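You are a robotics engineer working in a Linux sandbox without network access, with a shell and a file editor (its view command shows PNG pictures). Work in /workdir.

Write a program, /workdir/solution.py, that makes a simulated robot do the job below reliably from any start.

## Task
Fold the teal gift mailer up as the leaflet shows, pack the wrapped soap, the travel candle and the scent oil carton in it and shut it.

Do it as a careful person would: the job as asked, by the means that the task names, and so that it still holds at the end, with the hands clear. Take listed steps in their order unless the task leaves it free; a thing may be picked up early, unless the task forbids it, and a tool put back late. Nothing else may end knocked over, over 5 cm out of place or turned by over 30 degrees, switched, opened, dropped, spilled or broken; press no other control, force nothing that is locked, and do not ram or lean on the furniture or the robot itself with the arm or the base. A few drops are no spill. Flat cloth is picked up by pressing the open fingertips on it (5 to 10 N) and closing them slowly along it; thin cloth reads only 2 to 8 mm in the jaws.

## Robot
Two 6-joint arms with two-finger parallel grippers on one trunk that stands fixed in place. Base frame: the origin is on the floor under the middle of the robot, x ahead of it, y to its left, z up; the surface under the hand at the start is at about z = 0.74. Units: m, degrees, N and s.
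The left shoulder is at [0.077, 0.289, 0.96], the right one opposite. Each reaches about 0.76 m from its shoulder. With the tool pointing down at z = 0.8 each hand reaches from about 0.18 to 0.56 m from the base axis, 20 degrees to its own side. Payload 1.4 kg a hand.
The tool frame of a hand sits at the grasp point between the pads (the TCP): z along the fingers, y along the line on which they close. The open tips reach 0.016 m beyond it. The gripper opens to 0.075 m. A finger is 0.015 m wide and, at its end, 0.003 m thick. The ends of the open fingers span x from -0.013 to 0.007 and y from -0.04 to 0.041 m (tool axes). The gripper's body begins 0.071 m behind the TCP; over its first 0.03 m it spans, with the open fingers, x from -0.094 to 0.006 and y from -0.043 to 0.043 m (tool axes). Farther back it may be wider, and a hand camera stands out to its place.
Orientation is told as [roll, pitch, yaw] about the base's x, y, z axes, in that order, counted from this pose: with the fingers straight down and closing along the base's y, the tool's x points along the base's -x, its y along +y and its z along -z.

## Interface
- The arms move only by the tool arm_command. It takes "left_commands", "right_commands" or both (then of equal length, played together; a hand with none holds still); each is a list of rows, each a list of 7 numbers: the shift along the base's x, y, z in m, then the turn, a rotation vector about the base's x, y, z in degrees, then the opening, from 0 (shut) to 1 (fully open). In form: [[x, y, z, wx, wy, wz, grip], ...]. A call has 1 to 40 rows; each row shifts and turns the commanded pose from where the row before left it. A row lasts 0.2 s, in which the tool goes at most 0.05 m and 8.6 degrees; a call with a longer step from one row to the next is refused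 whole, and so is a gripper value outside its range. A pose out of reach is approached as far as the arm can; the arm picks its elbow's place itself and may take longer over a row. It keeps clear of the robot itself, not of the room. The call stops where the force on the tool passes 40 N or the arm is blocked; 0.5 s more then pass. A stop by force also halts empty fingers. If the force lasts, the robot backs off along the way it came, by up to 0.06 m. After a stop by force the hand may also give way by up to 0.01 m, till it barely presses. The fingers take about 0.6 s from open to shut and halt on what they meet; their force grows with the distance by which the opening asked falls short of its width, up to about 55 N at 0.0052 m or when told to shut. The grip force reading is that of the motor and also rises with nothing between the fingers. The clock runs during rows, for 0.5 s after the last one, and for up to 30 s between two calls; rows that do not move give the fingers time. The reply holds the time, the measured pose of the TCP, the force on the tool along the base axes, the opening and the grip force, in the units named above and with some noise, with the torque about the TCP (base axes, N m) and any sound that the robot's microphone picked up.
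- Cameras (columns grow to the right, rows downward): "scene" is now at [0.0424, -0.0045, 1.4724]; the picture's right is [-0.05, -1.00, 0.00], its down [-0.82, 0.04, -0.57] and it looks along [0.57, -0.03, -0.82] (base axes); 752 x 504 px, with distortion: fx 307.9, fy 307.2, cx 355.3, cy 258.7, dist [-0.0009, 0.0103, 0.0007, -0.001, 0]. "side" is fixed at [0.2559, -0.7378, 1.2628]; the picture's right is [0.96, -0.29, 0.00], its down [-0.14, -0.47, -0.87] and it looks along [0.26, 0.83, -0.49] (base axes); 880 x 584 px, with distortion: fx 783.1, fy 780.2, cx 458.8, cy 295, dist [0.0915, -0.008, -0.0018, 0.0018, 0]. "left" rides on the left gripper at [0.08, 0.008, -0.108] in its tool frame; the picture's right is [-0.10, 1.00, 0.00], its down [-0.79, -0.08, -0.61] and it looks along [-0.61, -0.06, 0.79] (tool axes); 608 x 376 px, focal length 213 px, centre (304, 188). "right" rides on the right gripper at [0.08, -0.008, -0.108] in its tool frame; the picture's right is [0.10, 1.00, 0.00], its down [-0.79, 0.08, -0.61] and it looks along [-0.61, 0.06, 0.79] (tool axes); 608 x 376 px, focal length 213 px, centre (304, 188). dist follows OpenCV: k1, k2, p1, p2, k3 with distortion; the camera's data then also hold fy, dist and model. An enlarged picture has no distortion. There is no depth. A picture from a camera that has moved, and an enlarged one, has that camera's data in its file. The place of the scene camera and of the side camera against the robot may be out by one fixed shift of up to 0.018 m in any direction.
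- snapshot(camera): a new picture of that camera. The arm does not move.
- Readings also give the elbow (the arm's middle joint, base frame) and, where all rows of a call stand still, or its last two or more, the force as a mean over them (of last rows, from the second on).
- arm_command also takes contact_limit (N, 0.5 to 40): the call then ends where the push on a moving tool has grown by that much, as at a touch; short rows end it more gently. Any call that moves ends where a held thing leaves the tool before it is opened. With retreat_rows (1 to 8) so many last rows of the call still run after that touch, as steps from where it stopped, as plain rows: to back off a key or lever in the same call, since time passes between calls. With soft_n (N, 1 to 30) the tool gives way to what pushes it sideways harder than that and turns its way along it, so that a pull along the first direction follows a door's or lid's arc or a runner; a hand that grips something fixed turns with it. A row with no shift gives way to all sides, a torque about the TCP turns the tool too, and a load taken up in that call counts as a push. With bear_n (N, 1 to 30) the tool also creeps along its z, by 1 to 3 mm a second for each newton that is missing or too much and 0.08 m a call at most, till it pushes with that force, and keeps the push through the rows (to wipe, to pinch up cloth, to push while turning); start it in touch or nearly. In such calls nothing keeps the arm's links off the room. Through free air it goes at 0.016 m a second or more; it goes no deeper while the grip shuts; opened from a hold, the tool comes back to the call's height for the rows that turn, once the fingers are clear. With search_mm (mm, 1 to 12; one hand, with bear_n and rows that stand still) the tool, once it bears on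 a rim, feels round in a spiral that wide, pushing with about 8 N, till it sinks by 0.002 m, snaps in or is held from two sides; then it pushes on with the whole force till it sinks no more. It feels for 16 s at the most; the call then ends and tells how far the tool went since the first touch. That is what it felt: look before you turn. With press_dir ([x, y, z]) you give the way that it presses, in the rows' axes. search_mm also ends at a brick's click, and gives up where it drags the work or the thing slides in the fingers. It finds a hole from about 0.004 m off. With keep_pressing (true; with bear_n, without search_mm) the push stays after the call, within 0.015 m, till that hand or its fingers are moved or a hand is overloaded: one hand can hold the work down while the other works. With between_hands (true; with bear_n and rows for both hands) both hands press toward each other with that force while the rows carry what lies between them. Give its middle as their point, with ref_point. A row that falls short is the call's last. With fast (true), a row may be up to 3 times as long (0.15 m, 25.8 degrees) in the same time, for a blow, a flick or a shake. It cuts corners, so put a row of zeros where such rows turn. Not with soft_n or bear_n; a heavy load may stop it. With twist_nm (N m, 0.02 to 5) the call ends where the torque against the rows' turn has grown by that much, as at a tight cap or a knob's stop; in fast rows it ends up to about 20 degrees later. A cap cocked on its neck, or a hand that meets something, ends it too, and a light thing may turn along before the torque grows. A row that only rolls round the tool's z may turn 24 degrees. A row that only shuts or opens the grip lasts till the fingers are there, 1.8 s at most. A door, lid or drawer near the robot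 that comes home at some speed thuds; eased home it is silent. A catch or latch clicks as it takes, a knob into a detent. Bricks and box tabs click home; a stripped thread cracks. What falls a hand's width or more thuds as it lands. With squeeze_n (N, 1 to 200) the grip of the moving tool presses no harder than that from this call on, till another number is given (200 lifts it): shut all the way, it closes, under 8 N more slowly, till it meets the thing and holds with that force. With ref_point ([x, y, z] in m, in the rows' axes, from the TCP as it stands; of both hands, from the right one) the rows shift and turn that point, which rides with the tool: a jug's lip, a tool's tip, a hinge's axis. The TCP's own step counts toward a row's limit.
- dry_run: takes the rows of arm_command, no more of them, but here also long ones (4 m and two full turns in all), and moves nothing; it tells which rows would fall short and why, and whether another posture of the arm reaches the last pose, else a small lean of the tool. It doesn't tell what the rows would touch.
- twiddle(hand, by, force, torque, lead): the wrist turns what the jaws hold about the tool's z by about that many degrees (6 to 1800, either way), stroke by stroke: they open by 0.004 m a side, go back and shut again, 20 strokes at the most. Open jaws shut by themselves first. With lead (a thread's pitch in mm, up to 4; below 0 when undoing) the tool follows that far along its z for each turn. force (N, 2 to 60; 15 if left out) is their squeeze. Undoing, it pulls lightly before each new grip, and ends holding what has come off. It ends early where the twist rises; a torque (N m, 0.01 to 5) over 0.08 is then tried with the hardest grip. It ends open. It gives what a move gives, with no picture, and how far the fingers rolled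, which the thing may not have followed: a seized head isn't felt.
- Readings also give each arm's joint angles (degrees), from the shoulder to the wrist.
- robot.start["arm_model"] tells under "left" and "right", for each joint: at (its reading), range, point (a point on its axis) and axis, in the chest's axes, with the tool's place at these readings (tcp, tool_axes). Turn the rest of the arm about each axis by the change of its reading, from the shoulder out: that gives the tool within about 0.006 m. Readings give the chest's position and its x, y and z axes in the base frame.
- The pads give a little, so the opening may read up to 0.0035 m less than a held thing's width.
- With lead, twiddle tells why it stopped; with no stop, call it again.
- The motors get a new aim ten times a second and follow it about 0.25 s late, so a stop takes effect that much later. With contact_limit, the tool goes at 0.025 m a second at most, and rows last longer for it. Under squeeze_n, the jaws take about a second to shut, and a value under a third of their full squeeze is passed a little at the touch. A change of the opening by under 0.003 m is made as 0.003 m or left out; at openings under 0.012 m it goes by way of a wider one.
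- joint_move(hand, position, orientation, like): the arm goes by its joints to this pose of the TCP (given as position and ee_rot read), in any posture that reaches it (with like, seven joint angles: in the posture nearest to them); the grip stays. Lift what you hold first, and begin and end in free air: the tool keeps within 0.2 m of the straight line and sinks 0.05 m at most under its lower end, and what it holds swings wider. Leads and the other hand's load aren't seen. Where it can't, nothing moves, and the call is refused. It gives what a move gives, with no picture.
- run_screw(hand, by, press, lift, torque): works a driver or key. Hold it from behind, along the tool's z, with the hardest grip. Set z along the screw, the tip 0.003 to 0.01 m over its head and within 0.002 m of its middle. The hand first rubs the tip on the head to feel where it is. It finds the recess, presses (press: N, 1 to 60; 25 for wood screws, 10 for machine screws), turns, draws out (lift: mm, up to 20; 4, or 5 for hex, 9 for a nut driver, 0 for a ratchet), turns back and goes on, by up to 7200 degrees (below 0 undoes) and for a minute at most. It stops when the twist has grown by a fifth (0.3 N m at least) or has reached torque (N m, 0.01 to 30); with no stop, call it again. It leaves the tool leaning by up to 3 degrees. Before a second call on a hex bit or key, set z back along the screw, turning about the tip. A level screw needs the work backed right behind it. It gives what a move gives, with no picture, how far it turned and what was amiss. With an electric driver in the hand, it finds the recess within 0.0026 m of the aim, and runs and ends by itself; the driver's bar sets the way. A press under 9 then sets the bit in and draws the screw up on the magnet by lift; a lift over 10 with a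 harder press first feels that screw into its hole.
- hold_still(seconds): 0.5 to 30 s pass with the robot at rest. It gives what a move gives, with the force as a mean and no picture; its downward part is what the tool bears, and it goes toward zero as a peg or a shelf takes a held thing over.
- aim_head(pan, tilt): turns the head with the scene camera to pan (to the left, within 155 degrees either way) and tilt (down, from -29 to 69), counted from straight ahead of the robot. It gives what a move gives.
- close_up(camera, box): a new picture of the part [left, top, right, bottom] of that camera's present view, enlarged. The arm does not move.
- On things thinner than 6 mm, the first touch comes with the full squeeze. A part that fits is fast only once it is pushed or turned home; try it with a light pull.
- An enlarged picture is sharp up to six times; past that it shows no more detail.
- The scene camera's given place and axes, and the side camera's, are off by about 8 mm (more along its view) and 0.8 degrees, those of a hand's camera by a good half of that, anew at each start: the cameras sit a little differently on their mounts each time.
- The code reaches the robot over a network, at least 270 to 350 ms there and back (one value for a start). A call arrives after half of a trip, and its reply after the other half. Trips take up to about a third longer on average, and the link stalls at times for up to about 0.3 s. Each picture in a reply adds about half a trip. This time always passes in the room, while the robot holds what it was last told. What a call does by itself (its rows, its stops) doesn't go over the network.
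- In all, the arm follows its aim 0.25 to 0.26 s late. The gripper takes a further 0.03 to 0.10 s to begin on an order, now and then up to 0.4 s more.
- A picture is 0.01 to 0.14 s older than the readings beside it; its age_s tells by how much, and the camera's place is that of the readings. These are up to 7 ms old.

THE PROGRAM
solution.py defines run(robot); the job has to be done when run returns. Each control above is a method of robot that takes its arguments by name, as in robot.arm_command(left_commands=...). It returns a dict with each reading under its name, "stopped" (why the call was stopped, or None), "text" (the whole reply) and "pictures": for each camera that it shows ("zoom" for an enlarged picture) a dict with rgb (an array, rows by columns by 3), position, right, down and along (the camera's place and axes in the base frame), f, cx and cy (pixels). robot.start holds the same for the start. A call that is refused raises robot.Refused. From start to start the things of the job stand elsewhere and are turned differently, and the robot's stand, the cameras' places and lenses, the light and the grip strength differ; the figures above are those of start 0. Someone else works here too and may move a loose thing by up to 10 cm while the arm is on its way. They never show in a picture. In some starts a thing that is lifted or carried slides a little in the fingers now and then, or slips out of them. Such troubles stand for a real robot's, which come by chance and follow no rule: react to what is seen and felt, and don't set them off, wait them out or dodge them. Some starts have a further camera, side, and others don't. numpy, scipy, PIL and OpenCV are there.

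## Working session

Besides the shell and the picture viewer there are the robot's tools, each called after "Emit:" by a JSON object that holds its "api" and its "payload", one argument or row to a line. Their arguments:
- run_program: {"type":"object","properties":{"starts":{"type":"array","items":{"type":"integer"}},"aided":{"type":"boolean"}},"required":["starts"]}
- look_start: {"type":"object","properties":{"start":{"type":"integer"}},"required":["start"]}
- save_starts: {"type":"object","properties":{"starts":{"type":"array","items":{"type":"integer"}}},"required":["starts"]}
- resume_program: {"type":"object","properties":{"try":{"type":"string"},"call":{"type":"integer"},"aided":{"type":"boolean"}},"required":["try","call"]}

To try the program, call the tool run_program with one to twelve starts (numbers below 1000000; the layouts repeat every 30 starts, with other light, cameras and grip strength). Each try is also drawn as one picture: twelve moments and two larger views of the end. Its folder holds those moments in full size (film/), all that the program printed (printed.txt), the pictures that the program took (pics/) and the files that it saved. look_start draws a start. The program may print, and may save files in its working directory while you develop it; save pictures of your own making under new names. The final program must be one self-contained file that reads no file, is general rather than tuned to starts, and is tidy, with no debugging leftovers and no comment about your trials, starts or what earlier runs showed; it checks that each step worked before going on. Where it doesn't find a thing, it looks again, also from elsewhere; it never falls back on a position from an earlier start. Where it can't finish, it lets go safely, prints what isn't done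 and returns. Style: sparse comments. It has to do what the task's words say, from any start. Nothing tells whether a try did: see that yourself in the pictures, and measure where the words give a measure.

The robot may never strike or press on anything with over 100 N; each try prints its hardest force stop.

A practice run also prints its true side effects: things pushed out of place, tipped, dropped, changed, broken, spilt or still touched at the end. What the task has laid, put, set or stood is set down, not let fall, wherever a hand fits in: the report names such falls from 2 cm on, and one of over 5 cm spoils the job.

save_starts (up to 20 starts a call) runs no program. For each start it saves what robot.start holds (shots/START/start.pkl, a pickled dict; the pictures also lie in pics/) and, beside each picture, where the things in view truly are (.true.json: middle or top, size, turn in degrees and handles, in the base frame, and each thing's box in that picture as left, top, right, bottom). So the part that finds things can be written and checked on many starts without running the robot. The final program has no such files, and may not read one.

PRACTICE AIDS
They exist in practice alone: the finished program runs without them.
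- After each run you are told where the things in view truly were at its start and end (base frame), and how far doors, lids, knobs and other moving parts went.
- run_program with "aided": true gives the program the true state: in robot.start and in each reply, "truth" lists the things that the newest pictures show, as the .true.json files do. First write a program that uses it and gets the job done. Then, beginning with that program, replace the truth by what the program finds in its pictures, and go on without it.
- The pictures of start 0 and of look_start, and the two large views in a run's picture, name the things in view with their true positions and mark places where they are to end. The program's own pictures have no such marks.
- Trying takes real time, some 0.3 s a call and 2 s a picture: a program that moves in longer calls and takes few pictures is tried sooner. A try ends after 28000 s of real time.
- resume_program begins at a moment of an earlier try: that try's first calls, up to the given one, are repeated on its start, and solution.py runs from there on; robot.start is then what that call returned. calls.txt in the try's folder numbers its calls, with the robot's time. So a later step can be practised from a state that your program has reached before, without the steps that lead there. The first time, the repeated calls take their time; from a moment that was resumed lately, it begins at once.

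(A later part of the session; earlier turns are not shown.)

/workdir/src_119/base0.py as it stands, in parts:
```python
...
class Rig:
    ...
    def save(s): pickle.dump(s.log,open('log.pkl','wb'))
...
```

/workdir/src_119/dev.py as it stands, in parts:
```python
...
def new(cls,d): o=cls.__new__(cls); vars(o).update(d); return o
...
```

```bash
cd /workdir && cat src/i.py
```

```text
# ---------------------------------------------------------------- packing

BOARD = 9.0


# Ranges of View.tint.
AMBER = (-0.2, 0.3, -3), (0.7, 4, 0.3)
WHITE = (-0.25, -0.42, 0), (-0.05, -0.17, 0.9)
SAGE = (-0.36, -0.28, -0.3), (-0.165, -0.05, 0.6)
PINK = (-0.05, -0.42, -0.4), (0.25, -0.16, 0.6)


class Good:
    """One of the goods: its size and colour, the grip it can take, its place in the box, and where it is now."""

    def __init__(self, name, size, colour, squeeze, slot, leans, label=None):
        self.name, self.size, self.colour = name, vec(*size), colour
        self.squeeze, self.slot, self.leans, self.label = squeeze, slot, leans, label
        self.round = size[0] == size[1]
        self.foot, self.heading, self.doubted = None, 0.0, None

    def __repr__(self):
        return self.name

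    def points(self, along, across, height=0.0):
        """A grid of points on the good, in shares of its size."""
        rot = turn(EZ, self.heading)
        return np.array([self.foot + rot @ (self.size * [x, y, height]) for x in along for y in across])

    def find(self, view, mailer):
        """Take the good's place from its label or its top in a picture; False if neither shows."""
        return (self.label and self.find_face(view, mailer, WHITE, self.label, self.label)
                or self.find_face(view, mailer, self.colour, *self.size[:2]))

    def find_face(self, view, mailer, colour, length, width):
        tint = view.tint()
        mask = cv2.morphologyEx(cv2.inRange(tint, *colour), cv2.MORPH_OPEN, np.ones((2, 2)))

        def measured(patch, floor=TABLE + BOARD):
            outline = view.onto(view.rays(patch[:, 0] - 0.5), floor + self.size[2])[:, :2].astype('float32')
            middle, (a, b), angle = cv2.minAreaRect(outline)
            hollow = max(0, 0.6 - cv2.contourArea(outline) / (a * b + 1))
            misfit = abs(min(a, b) - width) + 0.3 * abs(max(a, b) - length) + 50 * hollow
            return misfit, vec(*middle, floor), angle + 90 * (a < b)

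        patches = cv2.findContours(mask, cv2.RETR_EXTERNAL, cv2.CHAIN_APPROX_NONE)[0]
        patch = min(patches, key=lambda p: measured(p)[0], default=None)
        if patch is None or measured(patch)[0] > 3 + width / 6:
            return False
        _, self.foot, self.heading = measured(patch)
        around = view.project(self.points((-0.7, 0, 0.7), (-1, -0.8, 0.8, 1)))
        if (abs(mailer.local(self.foot)[:2]) < (54, 90)).all():
            _, self.foot, self.heading = measured(patch, TABLE + CARD)
        elif np.mean((sample(tint[..., 0], around) > -0.08) & (sample(tint[..., 1], around) > -0.14)) > 0.7:
            _, self.foot, self.heading = measured(patch, TABLE)
        return True

    def shows_in(self, view):
        """Whether both flanks of the good are where they should be, as the hand over it sees them."""
        low, high = self.colour
        mask = cv2.inRange(view.tint(), (*low[:2], low[2] - 0.15), high) > 0
        flanks = [self.points(np.linspace(-0.25, 0.25, 9), side * np.linspace(0.15, 0.35, 5), not self.round)
                  for side in SIDES]
        return all(sample(mask, view.project(flank), 0).mean() > 0.25 for flank in flanks)

    def grasp(self, foot, heading, lean, tilt=0.0):
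        """Jaws round the good, leaning back along its length and tilted across it."""
        rot = turn(EZ, heading) @ turn(EX, tilt) @ posture(lean)
        low = 4 + jut(rot, -EZ) + abs(rot[2, 1]) * self.size[1] / 2
        return Way(foot + turn(EZ, heading) @ vec(4 if self.round else -8, 0, low), rot)


def make_goods():
    return [Good('travel candle', (50, 50, 24), AMBER, 15, (17, 11.5), (39,), label=30),
            Good('wrapped soap', (72, 48, 21), SAGE, 15, (1, -45.5), (31, 36)),
            Good('scent oil carton', (70, 24, 24), PINK, 7, (1, 55), (31, 36))]


class Packer(Builder):
    def __init__(self, robot):
        super().__init__(robot)
        self.goods = make_goods()

    def packed(self, good):
        return good.foot is not None and (abs(self.mailer.local(good.foot)[:2]) < (45, 80)).all()

    def find_goods(self):
        """Look for the goods on the board's side of the table, then in the box, farther afield and from the hand."""
        def region(xs, ys):
            return self.enlarge([vec(x, y, TABLE) for x in xs for y in ys], 0)

        views = (lambda: region((270, 740), (-400, self.mailer.place[1] + 90)), lambda: self.last_look,
                 lambda: region((150, 850), (-650, 0)), lambda: region((150, 850), (-100, 600)),
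                 lambda: self.hand_view(RIGHT))
        missing = self.goods
        for take in views:
            view = take()
            missing = [good for good in missing if not good.find(view, self.mailer)]
            dev_found(self, view, missing)  # dev
            if not missing:
                return
        raise GiveUp(f'the {missing[0].name} is not to be seen')

    def best_grasp(self, good, foot, options):
        """Of these headings, leans and tilts, the one that takes the good at this place, and its margin."""
        arm, card = self.hands.arms[RIGHT], self.mailer.surface()

        def margin(option):
            way = good.grasp(foot, *option)
            return min(arm.margin(way, card), arm.margin(way.but(50 * EZ), card))

        best = first_fit(options, margin)
        return best, margin(best)

    def bearing(self, good):
        out = good.foot - self.hands.arms[RIGHT].points[0]
        return np.degrees(np.arctan2(out[1], out[0]))

    def any_heading(self, good):
        swings = (0, 30, -30, 60, -60, 90, -90)
        return [(self.bearing(good) + swing, lean, 0) for lean in good.leans for swing in swings]

    def own_heading(self, good, leans, tilts=(0,)):
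        return [(wrap(good.heading, 180) + flip, lean, tilt) for tilt in tilts for lean in leans for flip in (0, 180)]

    def detour(self, start, end):
        """How far out to the right the hand goes between two poses, so that its camera passes the lid."""
        arm, card = self.hands.arms[RIGHT], self.mailer.surface()

        def margin(shift):
            return min(arm.margin(Way(*between((start.tip, start.rot), (end.tip, end.rot), k)).but(shift), card)
                       for k in np.linspace(0, 1, 7))

        return first_fit([self.mailer.way(0, -out, 0) for out in (0, 30, 60, 90, 120)], margin)

    def pull_nearer(self, good):
        """Draw a good that is too far off to be grasped toward the robot, by its far top edge."""
        heading = self.bearing(good)
        if not good.round:
            heading += wrap(good.heading + 90 - heading, 180)
        along = turn(EZ, heading) @ EX
        options = self.any_heading(good) if good.round else self.own_heading(good, good.leans)
        distance = first_fit(range(30, 160, 20), lambda d: self.best_grasp(good, good.foot - d * along, options)[1] - 3)

        def ways(option):
            depth, lean = option
            rot, beyond = turn(EZ, heading) @ posture(lean), (depth * sin(lean) + 9) / cos(lean)
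            tip = good.foot + (good.size[1] / 2 + beyond + 5) * along + (good.size[2] - depth) * EZ
            hook = Way(tip, rot, good.size[0] / 2)
            return [hook.but(-(depth + 18) / cos(lean) * rot[:, 2]), hook, hook.but(-(distance + 6) * along)]

        hooks = [(depth, lean) for depth in (14, 11) for lean in (25, 33, 40, 46, 51)]
        above, hook, end = ways(self.easiest(RIGHT, hooks, ways))
        say('   pull', distance, heading)  # dev
        self.travel(RIGHT, above, height=60)
        self.hands.move({RIGHT: [hook, hook, end, end.but(8 * along), end.but(8 * along + 50 * EZ)]}, step=10)

    def make_reachable(self, good):
        """Turn a good that lies awkwardly with a more upright hand, or else draw it nearer."""
        (wanted, _, _), then = self.best_grasp(good, good.foot, self.any_heading(good))
        (heading, lean, _), now = self.best_grasp(good, good.foot, self.own_heading(good, (20, 8, -4, -12)))
        turned = good.grasp(good.foot, heading + wrap(wanted - heading, 180), lean)
        if min(then, now, self.hands.arms[RIGHT].margin(turned, self.mailer.surface())) < 3:
            return self.pull_nearer(good)
        way = good.grasp(good.foot, heading, lean)
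        say('   turn', heading, wanted, lean, now, then)  # dev
        self.pick(good, way)
        self.hands.move({RIGHT: [way.but(12 * EZ), turned.but(12 * EZ)]}, step=12)
        self.set_down(good, [turned], 60 * EZ)

    def holds(self, good):
        return abs(self.hands.gap(RIGHT) - good.size[1] + 1) < 5

    def pick(self, good, way, aside=0.0):
        hands = self.hands
        way = way.but(gap=min(FULL_GAP, good.size[1] + 30))
        self.travel(RIGHT, way.but(50 * EZ + aside), height=90)
        hands.move({RIGHT: way.but(50 * EZ)}, step=25, rest=1)
        seen_twice = good.doubted is not None and np.linalg.norm(good.doubted - good.foot) < 4
        dev_hand(self, good)  # dev
        if not seen_twice and not good.shows_in(self.hand_view(RIGHT)):
            good.doubted = good.foot
            raise Halted(f'the {good.name} has moved')
        hands.move({RIGHT: way}, step=12, rest=1)
        hands.move({RIGHT: way.but(gap=0)}, squeeze_n=good.squeeze, rest=8)
        say('  gripped', hands.gap(RIGHT), hands.state['right_finger_force'], way.tip - hands.tip(RIGHT))  # dev
        if not self.holds(good):
            raise Halted(f'the {good.name} is not in the jaws')
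        hands.carrying = True

    def set_down(self, good, path, away):
        hands, gap = self.hands, good.size[1] + 6
        hands.move({RIGHT: path + [path[-1].but(force=-1.5 * EZ)]}, step=8, rest=2)
        tr(self, f'set {hands.gap(RIGHT):.1f} {self.mailer.local(path[-1].tip)}', RIGHT)  # dev
        high = hands.tip(RIGHT)[2] - path[-1].tip[2]
        if high > 32:
            raise Halted(f'the {good.name} has caught on something')
        way, hands.carrying = Way(*hands.pose(RIGHT)) if high > 10 else path[-1], False
        hands.move({RIGHT: [way, way.but(gap=gap)]}, rest=3)
        hands.move({RIGHT: [way.but(shift, gap=gap) for shift in (25 * EZ, away)]}, step=15, squeeze_n=200)

    def pack(self, good):
        m, hands = self.mailer, self.hands
        options = self.any_heading(good) if good.round else self.own_heading(good, good.leans, (0, 5, -5, 9, -9))
        grasp, margin = self.best_grasp(good, good.foot, options)
        if margin < 3:
            return self.make_reachable(good)
        way, good.heading = good.grasp(good.foot, *grasp), grasp[0]
        tilt = 0 if good.round else 9 * np.sign(good.slot[1])
        slot, middle = vec(*good.slot, CARD), self.goods[0]
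        if self.packed(middle):
            slot[1] += np.clip(m.local(middle.foot)[1] - middle.slot[1], -4, 4)
        goal = self.easiest(RIGHT, [good.grasp(m.at(*slot), m.place[2], lean, tilt) for lean in good.leans],
                            lambda w: [w, w.but(68 * EZ)])
        inward = m.way(-5, -0.8 * tilt, 0)
        beside = goal.but(m.way(-25, -175 - slot[1], 42))
        aside = self.detour(way.but(36 * EZ), beside)
        carry = [way.but(36 * EZ), way.but(36 * EZ + aside), beside.but(aside), beside]
        self.pick(good, way, aside)
        try:
            hands.move({RIGHT: carry}, step=22)
            self.confirm()
            hands.move({RIGHT: [beside.but(26 * EZ), goal.but(68 * EZ + inward)]}, step=22, rest=2)
            hands.trim(RIGHT)
            self.confirm()
            if not self.holds(good):
                raise Halted(f'the {good.name} has slipped')
            self.set_down(good, [goal.but(32 * EZ + inward), goal.but(28 * EZ), goal], m.way(-15, 0, 80))
        except Halted:
            if hands.carrying and self.holds(good):
                here = Way(*hands.pose(RIGHT))
                back = [here.but((goal.tip[2] + 70 - here.tip[2]) * EZ), beside.but(26 * EZ)]
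                hands.move({RIGHT: back + carry[::-1]}, step=22)
                self.set_down(good, [way], 60 * EZ)
                hands.move({RIGHT: way.but(60 * EZ + aside, gap=hands.gaps[RIGHT])})
            raise
```

```bash
cd /workdir && cat src/f.py src/k.py
```

```text
# ---------------------------------------------------------------- looking and moving about

# Where a hand looks at the blank from: along its reach, across it, height; lean back, lean aside, roll.
LOOKOUTS = [(-40, 0, 170, 10, 0, 0), (-60, 60, 110, 35, 25, 50), (20, 40, 70, 10, 35, -70),
            (-110, 0, 80, 42, 0, 0), (-20, -50, 90, 25, -30, -60), (-60, -40, 100, 15, -25, 75),
            (0, 0, 130, 20, 10, 30), (-70, 20, 120, 25, -10, -30)]


def posture(back=0.0, aside=0.0, roll=0.0):
    """Tool axes for a hand that leans toward -X and toward +Y, with its jaws turned from Y by roll."""
    along = -unit([-np.tan(np.radians(back)), np.tan(np.radians(aside)), 1])
    across = unit(np.cross(turn(EZ, roll) @ EY, along))
    return np.c_[across, np.cross(along, across), along]


def slant(side, toward, rise):
    """Tool axes for a low hand that comes from its side, swung toward -X and raised over the table."""
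    return turn(EZ, side * toward) @ posture(0, side * (90 - rise))


class Station:
    """The robot at its table: both hands, the head's camera and what is known of the mailer."""

    def __init__(self, robot):
        self.robot, self.hands = robot, Hands(robot)
        self.mailer = self.scene = self.table = self.last_look = None
        self.tabs, self.wall = {s: 0 for s in SIDES}, None  # the clicks of each side wall, and the one in hand
        self.head_turn, self.head_shift = np.eye(3), np.zeros(3)

    def home(self, side):
        return Way((250, 460 if side == LEFT else -420, 920), DOWN)

    def park(self, *sides):
        ways = {s: Way(*self.hands.pose(s), self.hands.gaps[s]) for s in sides}
        self.hands.move({s: [way.but(max(0, TABLE + 120 - way.tip[2]) * EZ), self.home(s).but(gap=way.gap)]
                         for s, way in ways.items()}, step=45)

    def withdraw(self, side, back=60):
        """Let go, back the hand out along its fingers and raise it."""
        hands = self.hands
        way = Way(*hands.pose(side), hands.gaps[side])
        if hands.gap(side) > 1.5:
            hands.move({side: way}, step=15)
            way.gap = max(way.gap, hands.gap(side) + 14)
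        out = way.but(-back * way.rot[:, 2] + (60 - back) * EZ, gap=way.gap and max(way.gap, 60))
        hands.move({side: [way] * 3 + [out, out.but(max(0, TABLE + 100 - out.tip[2]) * EZ)]}, step=25, squeeze_n=200)

    def lean_away(self, side):
        """Tilt a hand about its fingertip, away from the other arm."""
        tip, rot = self.hands.pose(side)
        self.hands.move({side: Way(tip, turn(EX, -12 * side) @ rot, self.hands.gaps[side])}, step=15)

    def get_clear(self):
        self.hands.carrying = crowded = False
        waiting = sorted(SIDES, key=lambda s: -self.hands.tip(s)[2])
        for back in (60, 60, 25, 0, 0, -20, 0, 0):
            side = waiting.pop(0)
            try:
                if crowded:
                    self.lean_away(side)
                if self.hands.tip(side)[2] < TABLE + 150:
                    self.withdraw(side, back)
                self.park(side)
            except Halted as trouble:
                crowded = isinstance(trouble, Crowded)
                waiting.append(side)
            if not waiting:
                return

    def corrected(self, picture):
        view = View(picture)
        view.rot, view.eye = self.head_turn @ view.rot, view.eye + self.head_shift
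        return view

    def close_up(self, box):
        view = self.corrected(self.robot.close_up(camera='scene', box=box)['pictures']['zoom'])
        view.box = box
        return view

    def hand_view(self, side):
        hands = self.hands
        picture = hands.note(self.robot.snapshot(camera=NAME[side]))['pictures'][NAME[side]]
        sighting = Sighting(picture, hands.joints(side), hands.reading(side), hands.gap(side))
        sighting.view.rot, sighting.view.eye = sighting.expected(hands.arms[side])
        return sighting.view

    def enlarge(self, points, border=30):
        """A close-up from the head's camera that takes in these points."""
        pixels, size = self.scene.project(np.array(points)), self.scene.size
        middle = (pixels.max(0) + pixels.min(0)) / 2
        half = size * np.clip(((np.ptp(pixels, axis=0) / 2 + border * self.scene.f / 800) / size).max(), 0.085, 0.5)
        middle = np.clip(middle, half, size - half)
        return self.close_up([int(v) for v in np.r_[middle - half, middle + half]])

    def picture_of(self, mailer, border=30):
        return self.enlarge(np.vstack(mailer.corners()), border)

    def survey(self):
        """Find the flat blank and set the head's camera right by it."""
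        for pan in (6, 30, -20):
            self.hands.note(self.robot.aim_head(pan=pan, tilt=60))
            self.head_turn, self.head_shift = np.eye(3), np.zeros(3)
            self.scene = View(self.robot.snapshot(camera='scene')['pictures']['scene'])
            mailer, score = find_mailer(self.scene, Mailer((400, 100, 0)), range(-180, 180, 4), 450)
            if score < 0.6:
                continue
            view = self.picture_of(mailer)
            rot, eye = view.rot, view.eye
            fit_edges(mailer, view, [20, 12, 8, 6], place=(20, 20, 5))
            share, count = fit_edges(mailer, view, [8, 5, 3, 2, 2], camera=(1, 10))
            if share > 0.7 and count > 200:
                self.mailer, self.head_turn, self.head_shift = mailer, view.rot @ rot.T, view.eye - eye
                self.table = Table(self.overview(), mailer)
                return
        raise GiveUp('the flat mailer was not found')

    def lookout(self, side, spec, gap):
        arm, (along, across, height, back, aside, roll) = self.hands.arms[side], spec
        out = self.mailer.at(20, 0, 0) - arm.points[0]
        facing = turn(EZ, np.degrees(np.arctan2(out[1], out[0])))
        rot, distance = facing @ posture(back, side * aside, side * roll), np.hypot(*out[:2]) + along
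        for _ in range(12):
            tip = vec(*arm.points[0][:2], TABLE) + facing @ vec(distance, side * across, height)
            if arm.margin(Way(tip, rot)) > 5:
                return Way(tip, rot, gap)
            distance += 25 * np.sign(430 - distance)
        return None

    def calibrate_arm(self, side):
        """Learn how the arm truly stands from its own camera's pictures of the blank."""
        hands, arm, sightings = self.hands, self.hands.arms[side], []
        for i, spec in enumerate(LOOKOUTS):
            way = self.lookout(side, spec, 0.0 if i % 2 else FULL_GAP)
            if way is None or len(sightings) >= 6:
                continue
            try:
                hands.move({side: way}, step=45, rest=3)
            except Halted:
                self.get_clear()
                continue
            picture = hands.note(self.robot.snapshot(camera=NAME[side]))['pictures'][NAME[side]]
            hands.trim(side)
            sighting = Sighting(picture, hands.joints(side), hands.reading(side), hands.gap(side))
            if locate_camera(arm, sighting, self.mailer, rough=len(sightings) < 2):
                sightings.append(sighting)
                fit_arm(arm, sightings)
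        self.park(side)
        fingertips = find_fingertips(arm, sightings)
        misfits = fit_arm(arm, sightings, fingertips)
        say('calibrated', side, np.round(misfits, 1), len(fingertips), arm.offsets, arm.shift, arm.lens_shift)  # dev
        return len(fingertips) > 0 and sum(m < 5 for m in misfits) >= 5

    def calibrate(self):
        for _ in range(4):
            try:
                self.park(*SIDES)
                self.survey()
                if all(map(self.calibrate_arm, SIDES)) and fit_edges(
                        self.mailer, self.picture_of(self.mailer), [2], place=(0.1, 0.1, 0.1))[0] > 0.7:
                    return
            except Halted as why:
                say('   HALTED', why)  # dev
                self.get_clear()
        raise GiveUp('the arms could not be calibrated')

    def overview(self):
        self.scene = self.corrected(self.robot.snapshot(camera='scene')['pictures']['scene'])
        return self.scene

    def look(self, before):
        """With the hands out of the way, see where the mailer is and how it is folded now."""
        m, wall, self.wall = self.mailer, self.wall, None
        done = [s for s in SIDES if m.stands(s) and s != wall]
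        fixed = [(name, s) for s in done for name in (*ROLL, 'front ear', 'back ear')]
        fixed += ['base'] + ['front', 'back'] * (len(done) == 2)
        fixed += [('wing', s) for s in SIDES if m.angles['lid'] > 25]
        for attempt in range(4):
            shut = ['lid', 'tuck'] if m.angles['lid'] > 60 and attempt == 0 else []
            creases = [name for name in PANELS if name not in fixed + shut]
            view = self.enlarge(np.vstack(m.corners() + Mailer(m.place, before.angles).corners()), 40)
            dev_keep(self, view, m, before, creases)  # dev
            m = read_creases(m, view, creases)
            share, count = fit_edges(m, view, [2], place=(0.1, 0.1, 0.1))
            dev_seen(self, m, view, share, count)  # dev
            if share > (0.3 if attempt > 1 else 0.45) and count > 50:
                if wall:
                    self.tabs[wall] = self.hands.clicks if m.stands(wall) else 0
                    m.angles.update(locked(wall) if m.stands(wall) else {})
                self.mailer, self.last_look = m, view
                return
            m = find_mailer(self.overview(), before if attempt % 2 else self.mailer, range(-60, 61, 3), 170)[0]
        raise GiveUp('the mailer is not to be seen')

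    def attend(self, side):
        """Count clicks for this side wall, and have the next look tell whether it stands."""
        self.wall, self.hands.clicks = side, self.tabs[side]

    def confirm(self):
        """Make sure that no card has turned up where there was none at the last look."""
        view = self.close_up(self.last_look.box)
        scale = view.f / np.linalg.norm(self.mailer.at(0, 0, 0) - view.eye)
        leaning = [self.mailer.folded({'back': self.mailer.angles['back'] + a}) for a in (-10, 0, 10)]
        known = np.max([self.last_look.teal] + [silhouette(m, view) for m in leaning], 0).astype('uint8')
        known = cv2.dilate(known, np.ones((int(8 * scale),) * 2))
        fresh = cv2.morphologyEx((view.teal > known).astype('uint8'), cv2.MORPH_OPEN, np.ones((3, 3)))
        if fresh.sum() > 100 * scale ** 2: say('   confirm', fresh.sum() / scale ** 2)  # dev
        if fresh.sum() > 900 * scale ** 2:
            raise Halted('the mailer has moved')

# ---------------------------------------------------------------- the job

# Places that suit the arms: y, then x and heading.
FOLDING_PLACES = [(90, 413, 5), (150, 415, 7), (200, 408, 11), (240, 397, 14), (280, 388, 18)]
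LAST_WALL_PLACES = [(90, 424, 2), (200, 424, 5)]
PACKING_PLACES = [(40, 415, 0), (200, 420, 4)]


class Job(Closer):
    def folding_steps(self):
        m, angles = self.mailer, self.mailer.angles
        for side in (RIGHT, LEFT):
            if m.stands(side) and self.tabs[side] < 2:
                yield 2, None, self.seat_side, side
        todo = [side for side in (RIGHT, LEFT) if not m.stands(side)]
        if not todo:
            # The first wall only goes right home once the second holds the box square.
            yield 1, None, self.seat_side, RIGHT
            return
        places = FOLDING_PLACES if RIGHT in todo else LAST_WALL_PLACES
        slack = 8 if len(todo) == 2 and angles['back'] > 25 else 1.5
        if (len(todo) == 1 or angles['outer', RIGHT] < 20) and self.route(places, self.room, slack):
            yield 4, None, self.slide, places, self.room
        for side in todo[::-1]:
            if m.rolled(side) < (6 if side in self.pried else 22):
                yield 6, 'a side wall does not come up', self.pry_side, side
        if angles['front'] < (17 if angles['back'] < 25 else 13):
            yield 5, 'the front wall does not come up', self.pry_front
        if angles['back'] < 25:
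            yield 4, 'the back wall does not come up', self.raise_back
        for name, fold in (('front', self.fold_front), ('back', self.fold_back)):
            # An ear that is folded in meets the base, and keeps its wall from being creased further.
            if angles[name] < 68 and max(angles[name + ' ear', side] for side in SIDES) < 35:
                yield 4, f'the {name} wall does not stay up', fold
        for side in todo:
            least = min(angles['front ear', side], angles['back ear', side])
            if least < 82 and angles['outer', side] < 20:
                most, fault = (2, None) if least > 70 else (5, 'an ear does not stay in')
                yield most, fault, self.fold_ears, side
            if min(angles['front'], angles['back']) < 81 and angles['outer', RIGHT] < 20:
                yield 2, None, self.square_walls
            yield 5, 'a side wall does not lock', self.roll_side, side

    def packing_steps(self):
        if self.route(PACKING_PLACES, 45):
            yield 2, None, self.slide, PACKING_PLACES, 45
        self.find_goods()
        shoulder = self.hands.arms[RIGHT].points[0]
        for good in sorted(self.goods, key=lambda g: (not g.round, np.linalg.norm(g.foot - shoulder))):
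            if not self.packed(good):
                yield 7, f'the {good.name} is not in the box', self.pack, good

    def closing_steps(self):
        angles = self.mailer.angles
        if angles['lid'] > 15:
            self.look_at_lid()
        if angles['lid'] < 12 and self.route(PACKING_PLACES, 45, slack=5):
            yield 3, None, self.slide, PACKING_PLACES, 45
        if angles['tuck'] < 55 and angles['lid'] + angles['tuck'] < 95:
            yield 3, None, self.fold_tuck
        if angles['lid'] < 23:
            for side in (RIGHT, LEFT):
                if angles['wing', side] < 86 or side in self.catching:
                    yield 5, 'a wing does not stay in' if angles['wing', side] < 75 else None, self.fold_wing, side
            yield 4, None, self.crease_lid
        if angles['lid'] < 61:
            yield 5, 'the lid does not shut', self.tuck_in
        if angles['lid'] < 80 or not self.lid_down:
            yield 3, 'the lid does not stay shut', self.press_lid

    def slide(self, ideal, room):
        route = self.route(ideal, room)
        say('   route', route[0], route[-1], len(route))  # dev
        if any(map(self.mailer.stands, SIDES)):
            self.slide_box(route)
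        else:
            self.slide_blank(route)

    def work(self, steps):
        """Do the first step that is wanted and has tries left, look, and go on till none is wanted.
        A step is its number of tries, what is wrong if they fail (None if it can be left), and what to call."""
        tries = Counter()
        for _ in range(80):
            before, self.untouched = self.mailer.folded({}), True
            try:
                for most, fault, action, *args in steps():
                    key = action.__name__, repr(args)
                    if tries[key] < most:
                        break
                    if fault:
                        raise GiveUp(fault)
                else:
                    return
                tries[key] += 1
                dev_step(self, key, tries[key])  # dev
                action(*args)
                self.park(*SIDES)
            except Halted as why:
                say('   HALTED', why)  # dev
                self.get_clear()
            self.look(before)
        raise GiveUp('the work does not get on')


def run(robot):
    robot = Counted(robot)  # dev
    job = Job(robot)
    left = [('folded', job.folding_steps), ('packed', job.packing_steps), ('shut', job.closing_steps)]
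    try:
        job.calibrate()
        job.look(job.mailer)
        while left:
            job.work(left[0][1])
            left.pop(0)
        print('The mailer is folded, packed and shut.')
    except Exception as why:
        job.get_clear()
        print(f"Not done: the mailer is not {', not '.join(name for name, _ in left)} ({why}).")
    dev_end(job)  # dev
```

```bash
cd /workdir && cp solution.py keep_final.py && cat > solution.py <<'E'
def run(robot):
    print(robot.start['text'][:1800])
    for c in ('scene','side','right'):
        try: robot.snapshot(camera=c)
        except Exception as e: print(c, e)
    raise SystemExit('inspection only')
E
```

```text
(no output)
```

Emit:
{"api": "resume_program", "payload": {
  "try": "119_start296",
  "call": 301
}}

```text
start 296: the program crashed; ended at 749 s after 3 calls; force stops 0; side effects: gm oil is still touched; picture: runs/120_start296/film.png
truly, at the start (base frame, m): teal gift mailer middle [0.334, 0.128, 0.741], turned -126.0 degrees; wrapped soap middle [0.279, -0.395, 0.759], turned 5.0 degrees; teal gift mailer inside top [0.337, 0.126, 0.743], turned -126.0 degrees; travel candle middle [0.28, -0.305, 0.761], turned 2.0 degrees; scent oil carton middle [0.27, -0.22, 0.761], turned -3.0 degrees; teal gift mailer right outer wall middle [0.263, 0.03, 0.741], turned to -0.0 degrees (shut 90.0, open 0.0); teal gift mailer right wall top middle [0.245, 0.005, 0.741], turned to 0.0 degrees (shut 90.0, open 0.0); teal gift mailer right inner wall middle [0.227, -0.019, 0.741], turned to 0.0 degrees (shut 90.0, open 0.0); teal gift mailer right back ear middle [0.332, -0.011, 0.741], turned to 0.0 degrees (shut 90.0, open 0.0); gift goods board middle [0.276, -0.305, 0.744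], turned 2.0 degrees; teal gift mailer right front ear middle [0.202, 0.083, 0.741], turned to -0.0 degrees (shut 90.0, open 0.0); teal gift mailer back wall middle [0.4, 0.081, 0.741], turned to -0.0 degrees (shut 90.0, open 0.0); teal gift mailer right lid wing middle [0.406, -0.049, 0.741], turned to 0.0 degrees (shut 90.0, open 0.0); teal gift mailer front wall middle [0.268, 0.176, 0.741], turned to 0.0 degrees (shut 90.0, open 0.0); teal gift mailer lid middle [0.465, 0.034, 0.741], turned to -0.0 degrees (shut 90.0, open 0.0); teal gift mailer left outer wall middle [0.405, 0.226, 0.741], turned to -0.0 degrees (shut 90.0, open 0.0)
truly, at the end (base frame, m): teal gift mailer middle [0.416, 0.082, 0.741], turned -87.0 degrees; wrapped soap middle [0.279, -0.395, 0.759], turned 5.0 degrees; teal gift mailer inside top [0.42, 0.082, 0.743], turned -87.0 degrees; travel candle middle [0.427, 0.096, 0.755], turned -53.0 degrees; scent oil carton middle [0.27, -0.216, 0.761], turned -4.0 degrees; gift goods board middle [0.276, -0.305, 0.744], turned 2.0 degrees; teal gift mailer right front ear middle [0.39, -0.01, 0.768], turned to 89.5 degrees (shut 90.0, open 0.0); teal gift mailer right outer wall middle [0.42, -0.012, 0.769], turned to 89.5 degrees (shut 90.0, open 0.0); teal gift mailer right wall top middle [0.42, -0.009, 0.796], turned to 93.3 degrees (shut 90.0, open 0.0); teal gift mailer right inner wall middle [0.42, -0.005, 0.769], turned to 86.0 degrees (shut 90.0, open 0.0); teal gift mailer right back ear middle [0.451, -0.007, 0.768], turned to 89.5 degrees (shut 90.0, open 0.0); teal gift mailer right lid wing middle [0.476, -0.018, 0.85], turned to 0.0 degrees (shut 90.0, open 0.0); teal gift mailer front wall middle [0.362, 0.079, 0.769],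 turned to 89.4 degrees (shut 90.0, open 0.0); teal gift mailer left front ear middle [0.382, 0.17, 0.768], turned to 89.5 degrees (shut 90.0, open 0.0); teal gift mailer left wall top middle [0.412, 0.172, 0.796], turned to 91.3 degrees (shut 90.0, open 0.0); teal gift mailer left lid wing middle [0.468, 0.186, 0.85], turned to -1.9 degrees (shut 90.0, open 0.0)
truly, parts that move: teal gift mailer right outer wall turns from 90 (shut) to 0 (open) degrees: -0 at the start, -0.1 to 90.5 on the way, 89.5 at the end; teal gift mailer right wall top turns from 90 (shut) to 0 (open) degrees: 0 at the start, 0 to 94.7 on the way, 93.3 at the end; teal gift mailer right inner wall turns from 90 (shut) to 0 (open) degrees: 0 at the start, 0 to 110.8 on the way, 86 at the end; teal gift mailer right back ear turns from 90 (shut) to 0 (open) degrees: 0 at the start, -33.7 to 164.5 on the way, 89.5 at the end; teal gift mailer right front ear turns from 90 (shut) to 0 (open) degrees: -0 at the start, -35.8 to 164.4 on the way, 89.5 at the end; teal gift mailer back wall turns from 90 (shut) to 0 (open) degrees: -0 at the start, -0 to 150.7 on the way, 89.5 at the end; teal gift mailer right lid wing turns from 90 (shut) to 0 (open) degrees: 0 at the start, 0 to 0 on the way, 0 at the end; teal gift mailer front wall turns from 90 (shut) to 0 (open) degrees: 0 at the start, 0 to 149.5 on the way, 89.4 at the end
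clock: 747.6
left_position: [0.2437, 0.446, 0.933]
left_ee_rot: [-1.0, 0.9, 0.9]
left_contact_force: [-0.4, -0.2, -0.5]
left_mean force: [0.03, -0.13, -0.31]
left_moment: [-0.04, -0.03, 0.01]
left_finger_gap: 0.06
left_finger_force: 0.0
left_joint angles: [-33.0, 2.1, 0.0, 113.4, 65.9, 89.6, -32.1]
left_elbow: [0.085, 0.3159, 1.2239]
right_position: [0.2634, -0.2127, 0.7699]
right_ee_rot: [1.6, 11.5, -7.1]
right_contact_force: [-0.3, 0.0, 0.5]
right_mean force: [0.12, -0.06, -0.13]
right_moment: [0.02, 0.02, 0.01]
right_finger_gap: 0.0239
right_finger_force: 4.6
right_joint angles: [14.7, 27.8, 0.0, 127.2, 35.1, 84.3, 21.5]
right_elbow: [0.198, -0.2639, 1.194]
right joints allow a turn about the tool's z of: [100.0, -150.0]
chest position: [-0.0002, -0.0001, 0.96]
chest axes: [[1.0, 0.0, 0.0], [0.0, 1.0, 0.0], [0.0, 0.0, 1.0]]
head pan, tilt: [6.0, 60.0]
inspection only
```

Emit:
{"api": "resume_program", "payload": {
  "try": "119_start296",
  "call": 342
}}

```text
start 296: the program crashed; ended at 829 s after 3 calls; force stops 0; side effects: none; picture: runs/121_start296/film.png
truly, at the start (base frame, m): teal gift mailer middle [0.334, 0.128, 0.741], turned -126.0 degrees; wrapped soap middle [0.279, -0.395, 0.759], turned 5.0 degrees; teal gift mailer inside top [0.337, 0.126, 0.743], turned -126.0 degrees; travel candle middle [0.28, -0.305, 0.761], turned 2.0 degrees; scent oil carton middle [0.27, -0.22, 0.761], turned -3.0 degrees; teal gift mailer right outer wall middle [0.263, 0.03, 0.741], turned to -0.0 degrees (shut 90.0, open 0.0); teal gift mailer right wall top middle [0.245, 0.005, 0.741], turned to 0.0 degrees (shut 90.0, open 0.0); teal gift mailer right inner wall middle [0.227, -0.019, 0.741], turned to 0.0 degrees (shut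 90.0, open 0.0); teal gift mailer right back ear middle [0.332, -0.011, 0.741], turned to 0.0 degrees (shut 90.0, open 0.0); gift goods board middle [0.276, -0.305, 0.744], turned 2.0 degrees; teal gift mailer right front ear middle [0.202, 0.083, 0.741], turned to -0.0 degrees (shut 90.0, open 0.0); teal gift mailer back wall middle [0.4, 0.081, 0.741], turned to -0.0 degrees (shut 90.0, open 0.0); teal gift mailer right lid wing middle [0.406, -0.049, 0.741], turned to 0.0 degrees (shut 90.0, open 0.0); teal gift mailer front wall middle [0.268, 0.176, 0.741], turned to 0.0 degrees (shut 90.0, open 0.0); teal gift mailer lid middle [0.465, 0.034, 0.741], turned to -0.0 degrees (shut 90.0, open 0.0); teal gift mailer left outer wall middle [0.405, 0.226, 0.741], turned to -0.0 degrees (shut 90.0, open 0.0)
truly, at the end (base frame, m): teal gift mailer middle [0.416, 0.082, 0.741], turned -88.0 degrees; wrapped soap middle [0.281, -0.381, 0.759], turned -50.0 degrees; teal gift mailer inside top [0.42, 0.082, 0.743], turned -88.0 degrees; travel candle middle [0.427, 0.096, 0.755], turned -53.0 degrees; scent oil carton middle [0.411, 0.14, 0.755], turned 6.0 degrees; gift goods board middle [0.276, -0.305, 0.744], turned 2.0 degrees; teal gift mailer left wall top middle [0.412, 0.172, 0.796], turned to 91.3 degrees (shut 90.0, open 0.0); teal gift mailer left lid wing middle [0.468, 0.186, 0.85], turned to -1.9 degrees (shut 90.0, open 0.0); teal gift mailer left outer wall middle [0.412, 0.175, 0.769], turned to 89.5 degrees (shut 90.0, open 0.0); teal gift mailer left inner wall middle [0.412, 0.168, 0.769], turned to 87.9 degrees (shut 90.0, open 0.0); teal gift mailer right front ear middle [0.389, -0.009, 0.768], turned to 89.5 degrees (shut 90.0, open 0.0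); teal gift mailer right outer wall middle [0.42, -0.012, 0.769], turned to 89.5 degrees (shut 90.0, open 0.0); teal gift mailer right wall top middle [0.42, -0.008, 0.796], turned to 93.3 degrees (shut 90.0, open 0.0); teal gift mailer right inner wall middle [0.42, -0.004, 0.769], turned to 86.0 degrees (shut 90.0, open 0.0); teal gift mailer right lid wing middle [0.476, -0.018, 0.85], turned to 0.0 degrees (shut 90.0, open 0.0); teal gift mailer front wall middle [0.362, 0.08, 0.769], turned to 89.4 degrees (shut 90.0, open 0.0)
truly, parts that move: teal gift mailer right outer wall turns from 90 (shut) to 0 (open) degrees: -0 at the start, -0 to 89.5 on the way, 89.5 at the end; teal gift mailer right wall top turns from 90 (shut) to 0 (open) degrees: 0 at the start, 0 to 93.3 on the way, 93.3 at the end; teal gift mailer right inner wall turns from 90 (shut) to 0 (open) degrees: 0 at the start, 0 to 86 on the way, 86 at the end; teal gift mailer right back ear turns from 90 (shut) to 0 (open) degrees: 0 at the start, 0 to 0 on the way, 0 at the end; teal gift mailer right front ear turns from 90 (shut) to 0 (open) degrees: -0 at the start, -0 to 89.5 on the way, 89.5 at the end; teal gift mailer back wall turns from 90 (shut) to 0 (open) degrees: -0 at the start, -0 to 89.5 on the way, 89.5 at the end; teal gift mailer right lid wing turns from 90 (shut) to 0 (open) degrees: 0 at the start, 0 to 0 on the way, 0 at the end; teal gift mailer front wall turns from 90 (shut) to 0 (open) degrees: 0 at the start, 0 to 89.4 on the way, 89.4 at the end
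clock: 827.5
left_position: [0.2434, 0.4457, 0.9328]
left_ee_rot: [-0.9, 1.0, 0.8]
left_contact_force: [-0.4, -0.1, -0.6]
left_moment: [0.03, 0.02, -0.01]
left_finger_gap: 0.06
left_finger_force: 0.2
left_joint angles: [-32.9, 2.0, 0.0, 113.5, 65.8, 89.8, -32.1]
left_elbow: [0.0839, 0.316, 1.224]
right_position: [0.2745, -0.3612, 0.8064]
right_ee_rot: [5.1, -30.6, -54.4]
right_contact_force: [-0.9, 0.7, 1.0]
right_moment: [0.0, 0.03, 0.03]
right_finger_gap: 0.0749
right_finger_force: 0.1
right_joint angles: [-10.3, -10.9, 0.0, 160.7, 3.7, 106.8, 38.7]
right_elbow: [0.031, -0.295, 1.2191]
right hand out of reach, approached as far as the arm can: row 2 (row 2: the arm would meet the robot's body; short by 0.006 m and 0.0 degrees)
right joints allow a turn about the tool's z of: [50.0, 0.0]
chest position: [-0.0002, -0.0001, 0.96]
chest axes: [[1.0, 0.0, 0.0], [0.0, 1.0, 0.0], [0.0, 0.0, 1.0]]
head pan, tilt: [6.0, 60.0]
inspection only
```

```bash
cd /workdir; ls runs | tail -3; ls runs/121_start296/pics; cat src/g.py | sed -n 1,80p
```

```text
119_start299
120_start296
121_start296
396_scene.json
396_scene.png
397_side.json
397_side.png
398_right.json
398_right.png
# ---------------------------------------------------------------- handling the card


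def jut(rot, direction):
    """How far the end of a finger stands out from its middle in a direction."""
    x, _, z = direction @ rot
    return max(6.2 * x, -4.5 * x) + 1.3 * (1 - z)


def pressing(point, rot, force=0.0):
    return Way(point + jut(rot, -EZ) * EZ, rot, 0, -force * EZ)


def behind(mailer, name, point, rot, push=0.0, draw=0.0, clear=0.0):
    """A fingertip on the outside of a panel, pushing it in and toward its crease."""
    (axes, shift), outward = mailer.frames()[name], PANELS[name].outward
    normal = axes[:, 2]
    return Way(axes @ vec(*point, 0) + shift - (jut(rot, normal) + clear) * normal, rot, 0,
               push * normal - draw * axes @ outward)


def moment(name, angle, rest):
    """Roughly what it takes, in N mm, to bend a crease from its rest to an angle."""
    kind = name if isinstance(name, str) else name[0]
    limit = {'front': 230, 'back': 230, 'lid': 170, 'tuck': 140, 'front ear': 50, 'back ear': 50}.get(kind, 105)
    return limit * np.clip((angle - rest) / max(12, 0.7 * rest), 0, 1)


def rest_after(peak):
    """The angle to which a crease springs back."""
    return max(0.0, 0.6 * (peak - 16))


def first_fit(options, margin):
    """The first option with a good margin of reach, or else the best one."""
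    best = (-np.inf, None)
    for option in options:
        best = max(best, (margin(option), option), key=lambda pair: pair[0])
        if best[0] > 6:
            break
    if best[0] < 2: say('   posture', best[1] if isinstance(best[1], tuple) else '', best[0])  # dev
    return best[1]


class Handler(Station):
    untouched = False  # nothing has been folded since the last look
    room = 16  # how much bare table the folding needs round the blank

    def easiest(self, side, options, ways):
        return first_fit(options, lambda option: min(map(self.hands.arms[side].margin, ways(option))))

    def stance(self, side, postures, point, force=0.0, height=CARD):
        """Tool axes with which a fingertip can bear on a point of the mailer."""
        m = self.mailer
        return m.rot @ posture(*self.easiest(
            side, postures, lambda p: [pressing(m.at(*point, height), m.rot @ posture(*p), force)]))

    def travel(self, side, way, height=90):
        """Go to a waypoint by way of a safe height, slowing down toward the end."""
        tip, rot = self.hands.pose(side)
        level = max(TABLE + height, min(tip[2], way.tip[2]))
        drop = max(0, level - way.tip[2])
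        self.hands.move({side: [Way((*tip[:2], max(level, tip[2])), rot, self.hands.gaps[side]), way.but(drop * EZ)]
                         + [way.but(z * EZ) for z in (26, 13, 5, 0) if z < drop]}, rest=2)
        self.hands.trim(side)
        if self.untouched:
            self.confirm()

    def press(self, spots, force):
        """Set fingertips on the card and bear down: spots gives a point and tool axes for each hand."""
        for side, (point, rot) in spots.items():
            self.travel(side, pressing(point + 8 * EZ, rot))
        self.hands.move({s: [pressing(p - 2 * EZ, rot)] * 2 + [pressing(p, rot, force)]
                         for s, (p, rot) in spots.items()}, step=8)

    def hold(self, side, point, postures, force, height=CARD):
        self.press({side: (self.mailer.at(*point, height), self.stance(side, postures, point, force, height))}, force)

    def lift_off(self, *sides, height=30):
        ways = {s: Way(*self.hands.pose(s), self.hands.gaps[s]) for s in sides}
```

```bash
cd /workdir && awk '$2>995' runs/119_start296/calls.txt | awk '{printf "%s:%s:%s ", $1,$2,substr($4,1,4)}'; echo; python3 - <<'E'
from PIL import Image
a=Image.open('runs/121_start296/pics/397_side.png'); b=Image.open('runs/121_start296/pics/396_scene.png')
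o=Image.new('RGB',(a.width+b.width,max(a.height,b.height))); o.paste(a,(0,0)); o.paste(b,(a.width,0)); o.save('v_121.png')
E
cat off.py | head -40
```

```text
432:997.1:arm_ 433:997.4:clos 434:1002.6:arm_ 435:1002.9:clos 436:1004.6:arm_ 437:1007.9:arm_ 438:1011.1:arm_ 439:1015.0:arm_ 440:1015.3:clos 441:1017.1:arm_ 442:1018.9:arm_ 443:1019.9:arm_ 444:1021.1:arm_ 445:1022.2:arm_ 446:1023.6:arm_ 447:1024.9:arm_ 448:1026.1:arm_ 449:1027.1:arm_ 450:1028.2:arm_ 451:1029.4:arm_ 452:1030.7:arm_ 453:1031.9:arm_ 454:1033.2:arm_ 455:1037.9:arm_ 456:1040.3:arm_ 457:1042.8:arm_ 458:1046.0:arm_ 459:1046.4:clos 460:1051.4:arm_ 461:1051.7:clos 462:1053.5:arm_ 463:1055.7:arm_ 464:1060.2:arm_ 465:1060.4:clos 466:1063.0:arm_ 467:1065.3:arm_ 468:1066.3:arm_ 469:1067.3:arm_ 470:1068.6:arm_ 471:1070.0:arm_ 472:1071.0:arm_ 473:1072.1:arm_ 474:1073.5:arm_ 475:1074.7:arm_ 476:1075.8:arm_ 477:1076.8:arm_ 478:1080.0:arm_ 479:1083.5:arm_ 480:1087.1:arm_ 481:1087.4:clos 482:1091.8:arm_ 483:1092.2:clos 484:1092.6:snap 485:1095.6:arm_ 486:1100.7:arm_ 487:1101.0:clos 488:1102.9:arm_ 489:1105.1:arm_ 490:1110.0:arm_ 491:1110.3:clos 492:1111.9:arm_ 493:1113.1:arm_ 494:1114.3:arm_ 495:1115.9:arm_ 496:1117.4:arm_ 497:1117.8:clos 498:1119.2:arm_ 499:1120.2:arm_ 500:1121.2:arm_ 501:1122.2:arm_ 502:1122.5:clos 503:1123.9:arm_ 504:1125.0:arm_ 505:1125.3:clos 506:1127.5:arm_ 507:1130.9:arm_ 508:1132.6:arm_ 509:1135.6:arm_ 510:1137.6:arm_ 511:1141.1:arm_ 512:1141.4:clos 513:1145.2:arm_ 514:1145.5:clos 515:1145.9:snap 516:1148.9:arm_ 
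import glob
for f in sorted(glob.glob('/workdir/src/?.py'))+['/workdir/src/dev.py']: exec(open(f).read())
class R0: pass
def job(place=(403,180,7),start=0,cls=None):
    r=R0(); r.start=pickle.load(open(f'/workdir/shots/{start}/start.pkl','rb')); r.truth={}
    j=(cls or Job)(r); j.mailer=Mailer(place); return j
def low(w): return round(cloud(w)[-(cloud(w)-w.tip)@w.rot[:,2]>20][:,2].min()-TABLE)
PL=((406,188,8),(430,240,5),(400,280,5),(400,90,5))
def depth(w,m,name,sign=1):
    R,t=m.frames()[name]; p=PANELS[name]; L=(cloud(w)-t)@R; ins=(L[:,:2]@p.normals.T-p.limits).max(1)<0
    z=L[ins,2] if sign>0 else CARD-L[ins,2]
    z=z[z<40]
    return round(float(z.max())) if len(z) else -99
def review(j,side,fn,angles,state,name,places=PL,below=6):
    """fn(m,angle)->(mailer, Way)"""
    for a in angles:
        mg=[]
        for p in places:
            j.mailer=Mailer(p).folded(state); mm,w=fn(j.mailer,a); mg.append(round(j.hands.arms[side].margin(w)))
        g=panel_gaps(w,mm,below,12); g.pop(short(name),None)
        print(f'   {a}: {mg} low {low(w)} in {depth(w,mm,name)}',g)
def search(j,sides,fn,angles,state,backs,asides,rolls,places=PL,top=4,ignore=()):
    """fn(m,side,angle,rot)->(mailer,name,Way)"""
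    for a in angles:
        res=[]
        for b in backs:
            for s in asides:
                for r in rolls:
                    side=sides[0]; m=Mailer(places[0]).folded(state); mm,name,w=fn(m,side,a,m.rot@posture(b,side*s,side*r))
                    g=panel_gaps(w,mm,20,14); [g.pop(short(n),None) for n in (name,*ignore)]
                    cl=min([v[0] for v in g.values()]+[20,low(w)]); d=depth(w,mm,name)
                    if cl<1 or d>14: continue
                    mg=99
                    for side in sides:
                        for p in places:
                            if mg<0: break
                            m=Mailer(p).folded(state); w=fn(m,side,a,m.rot@posture(b,side*s,side*r))[2]; mg=min(mg,j.hands.arms[side].margin(w))
                    res.append((round(min(mg/1.5,cl,16-d)),(b,s,r),round(mg),round(cl),d))
        res.sort(key=lambda t:-t[0]); print(a,res[:top])
```

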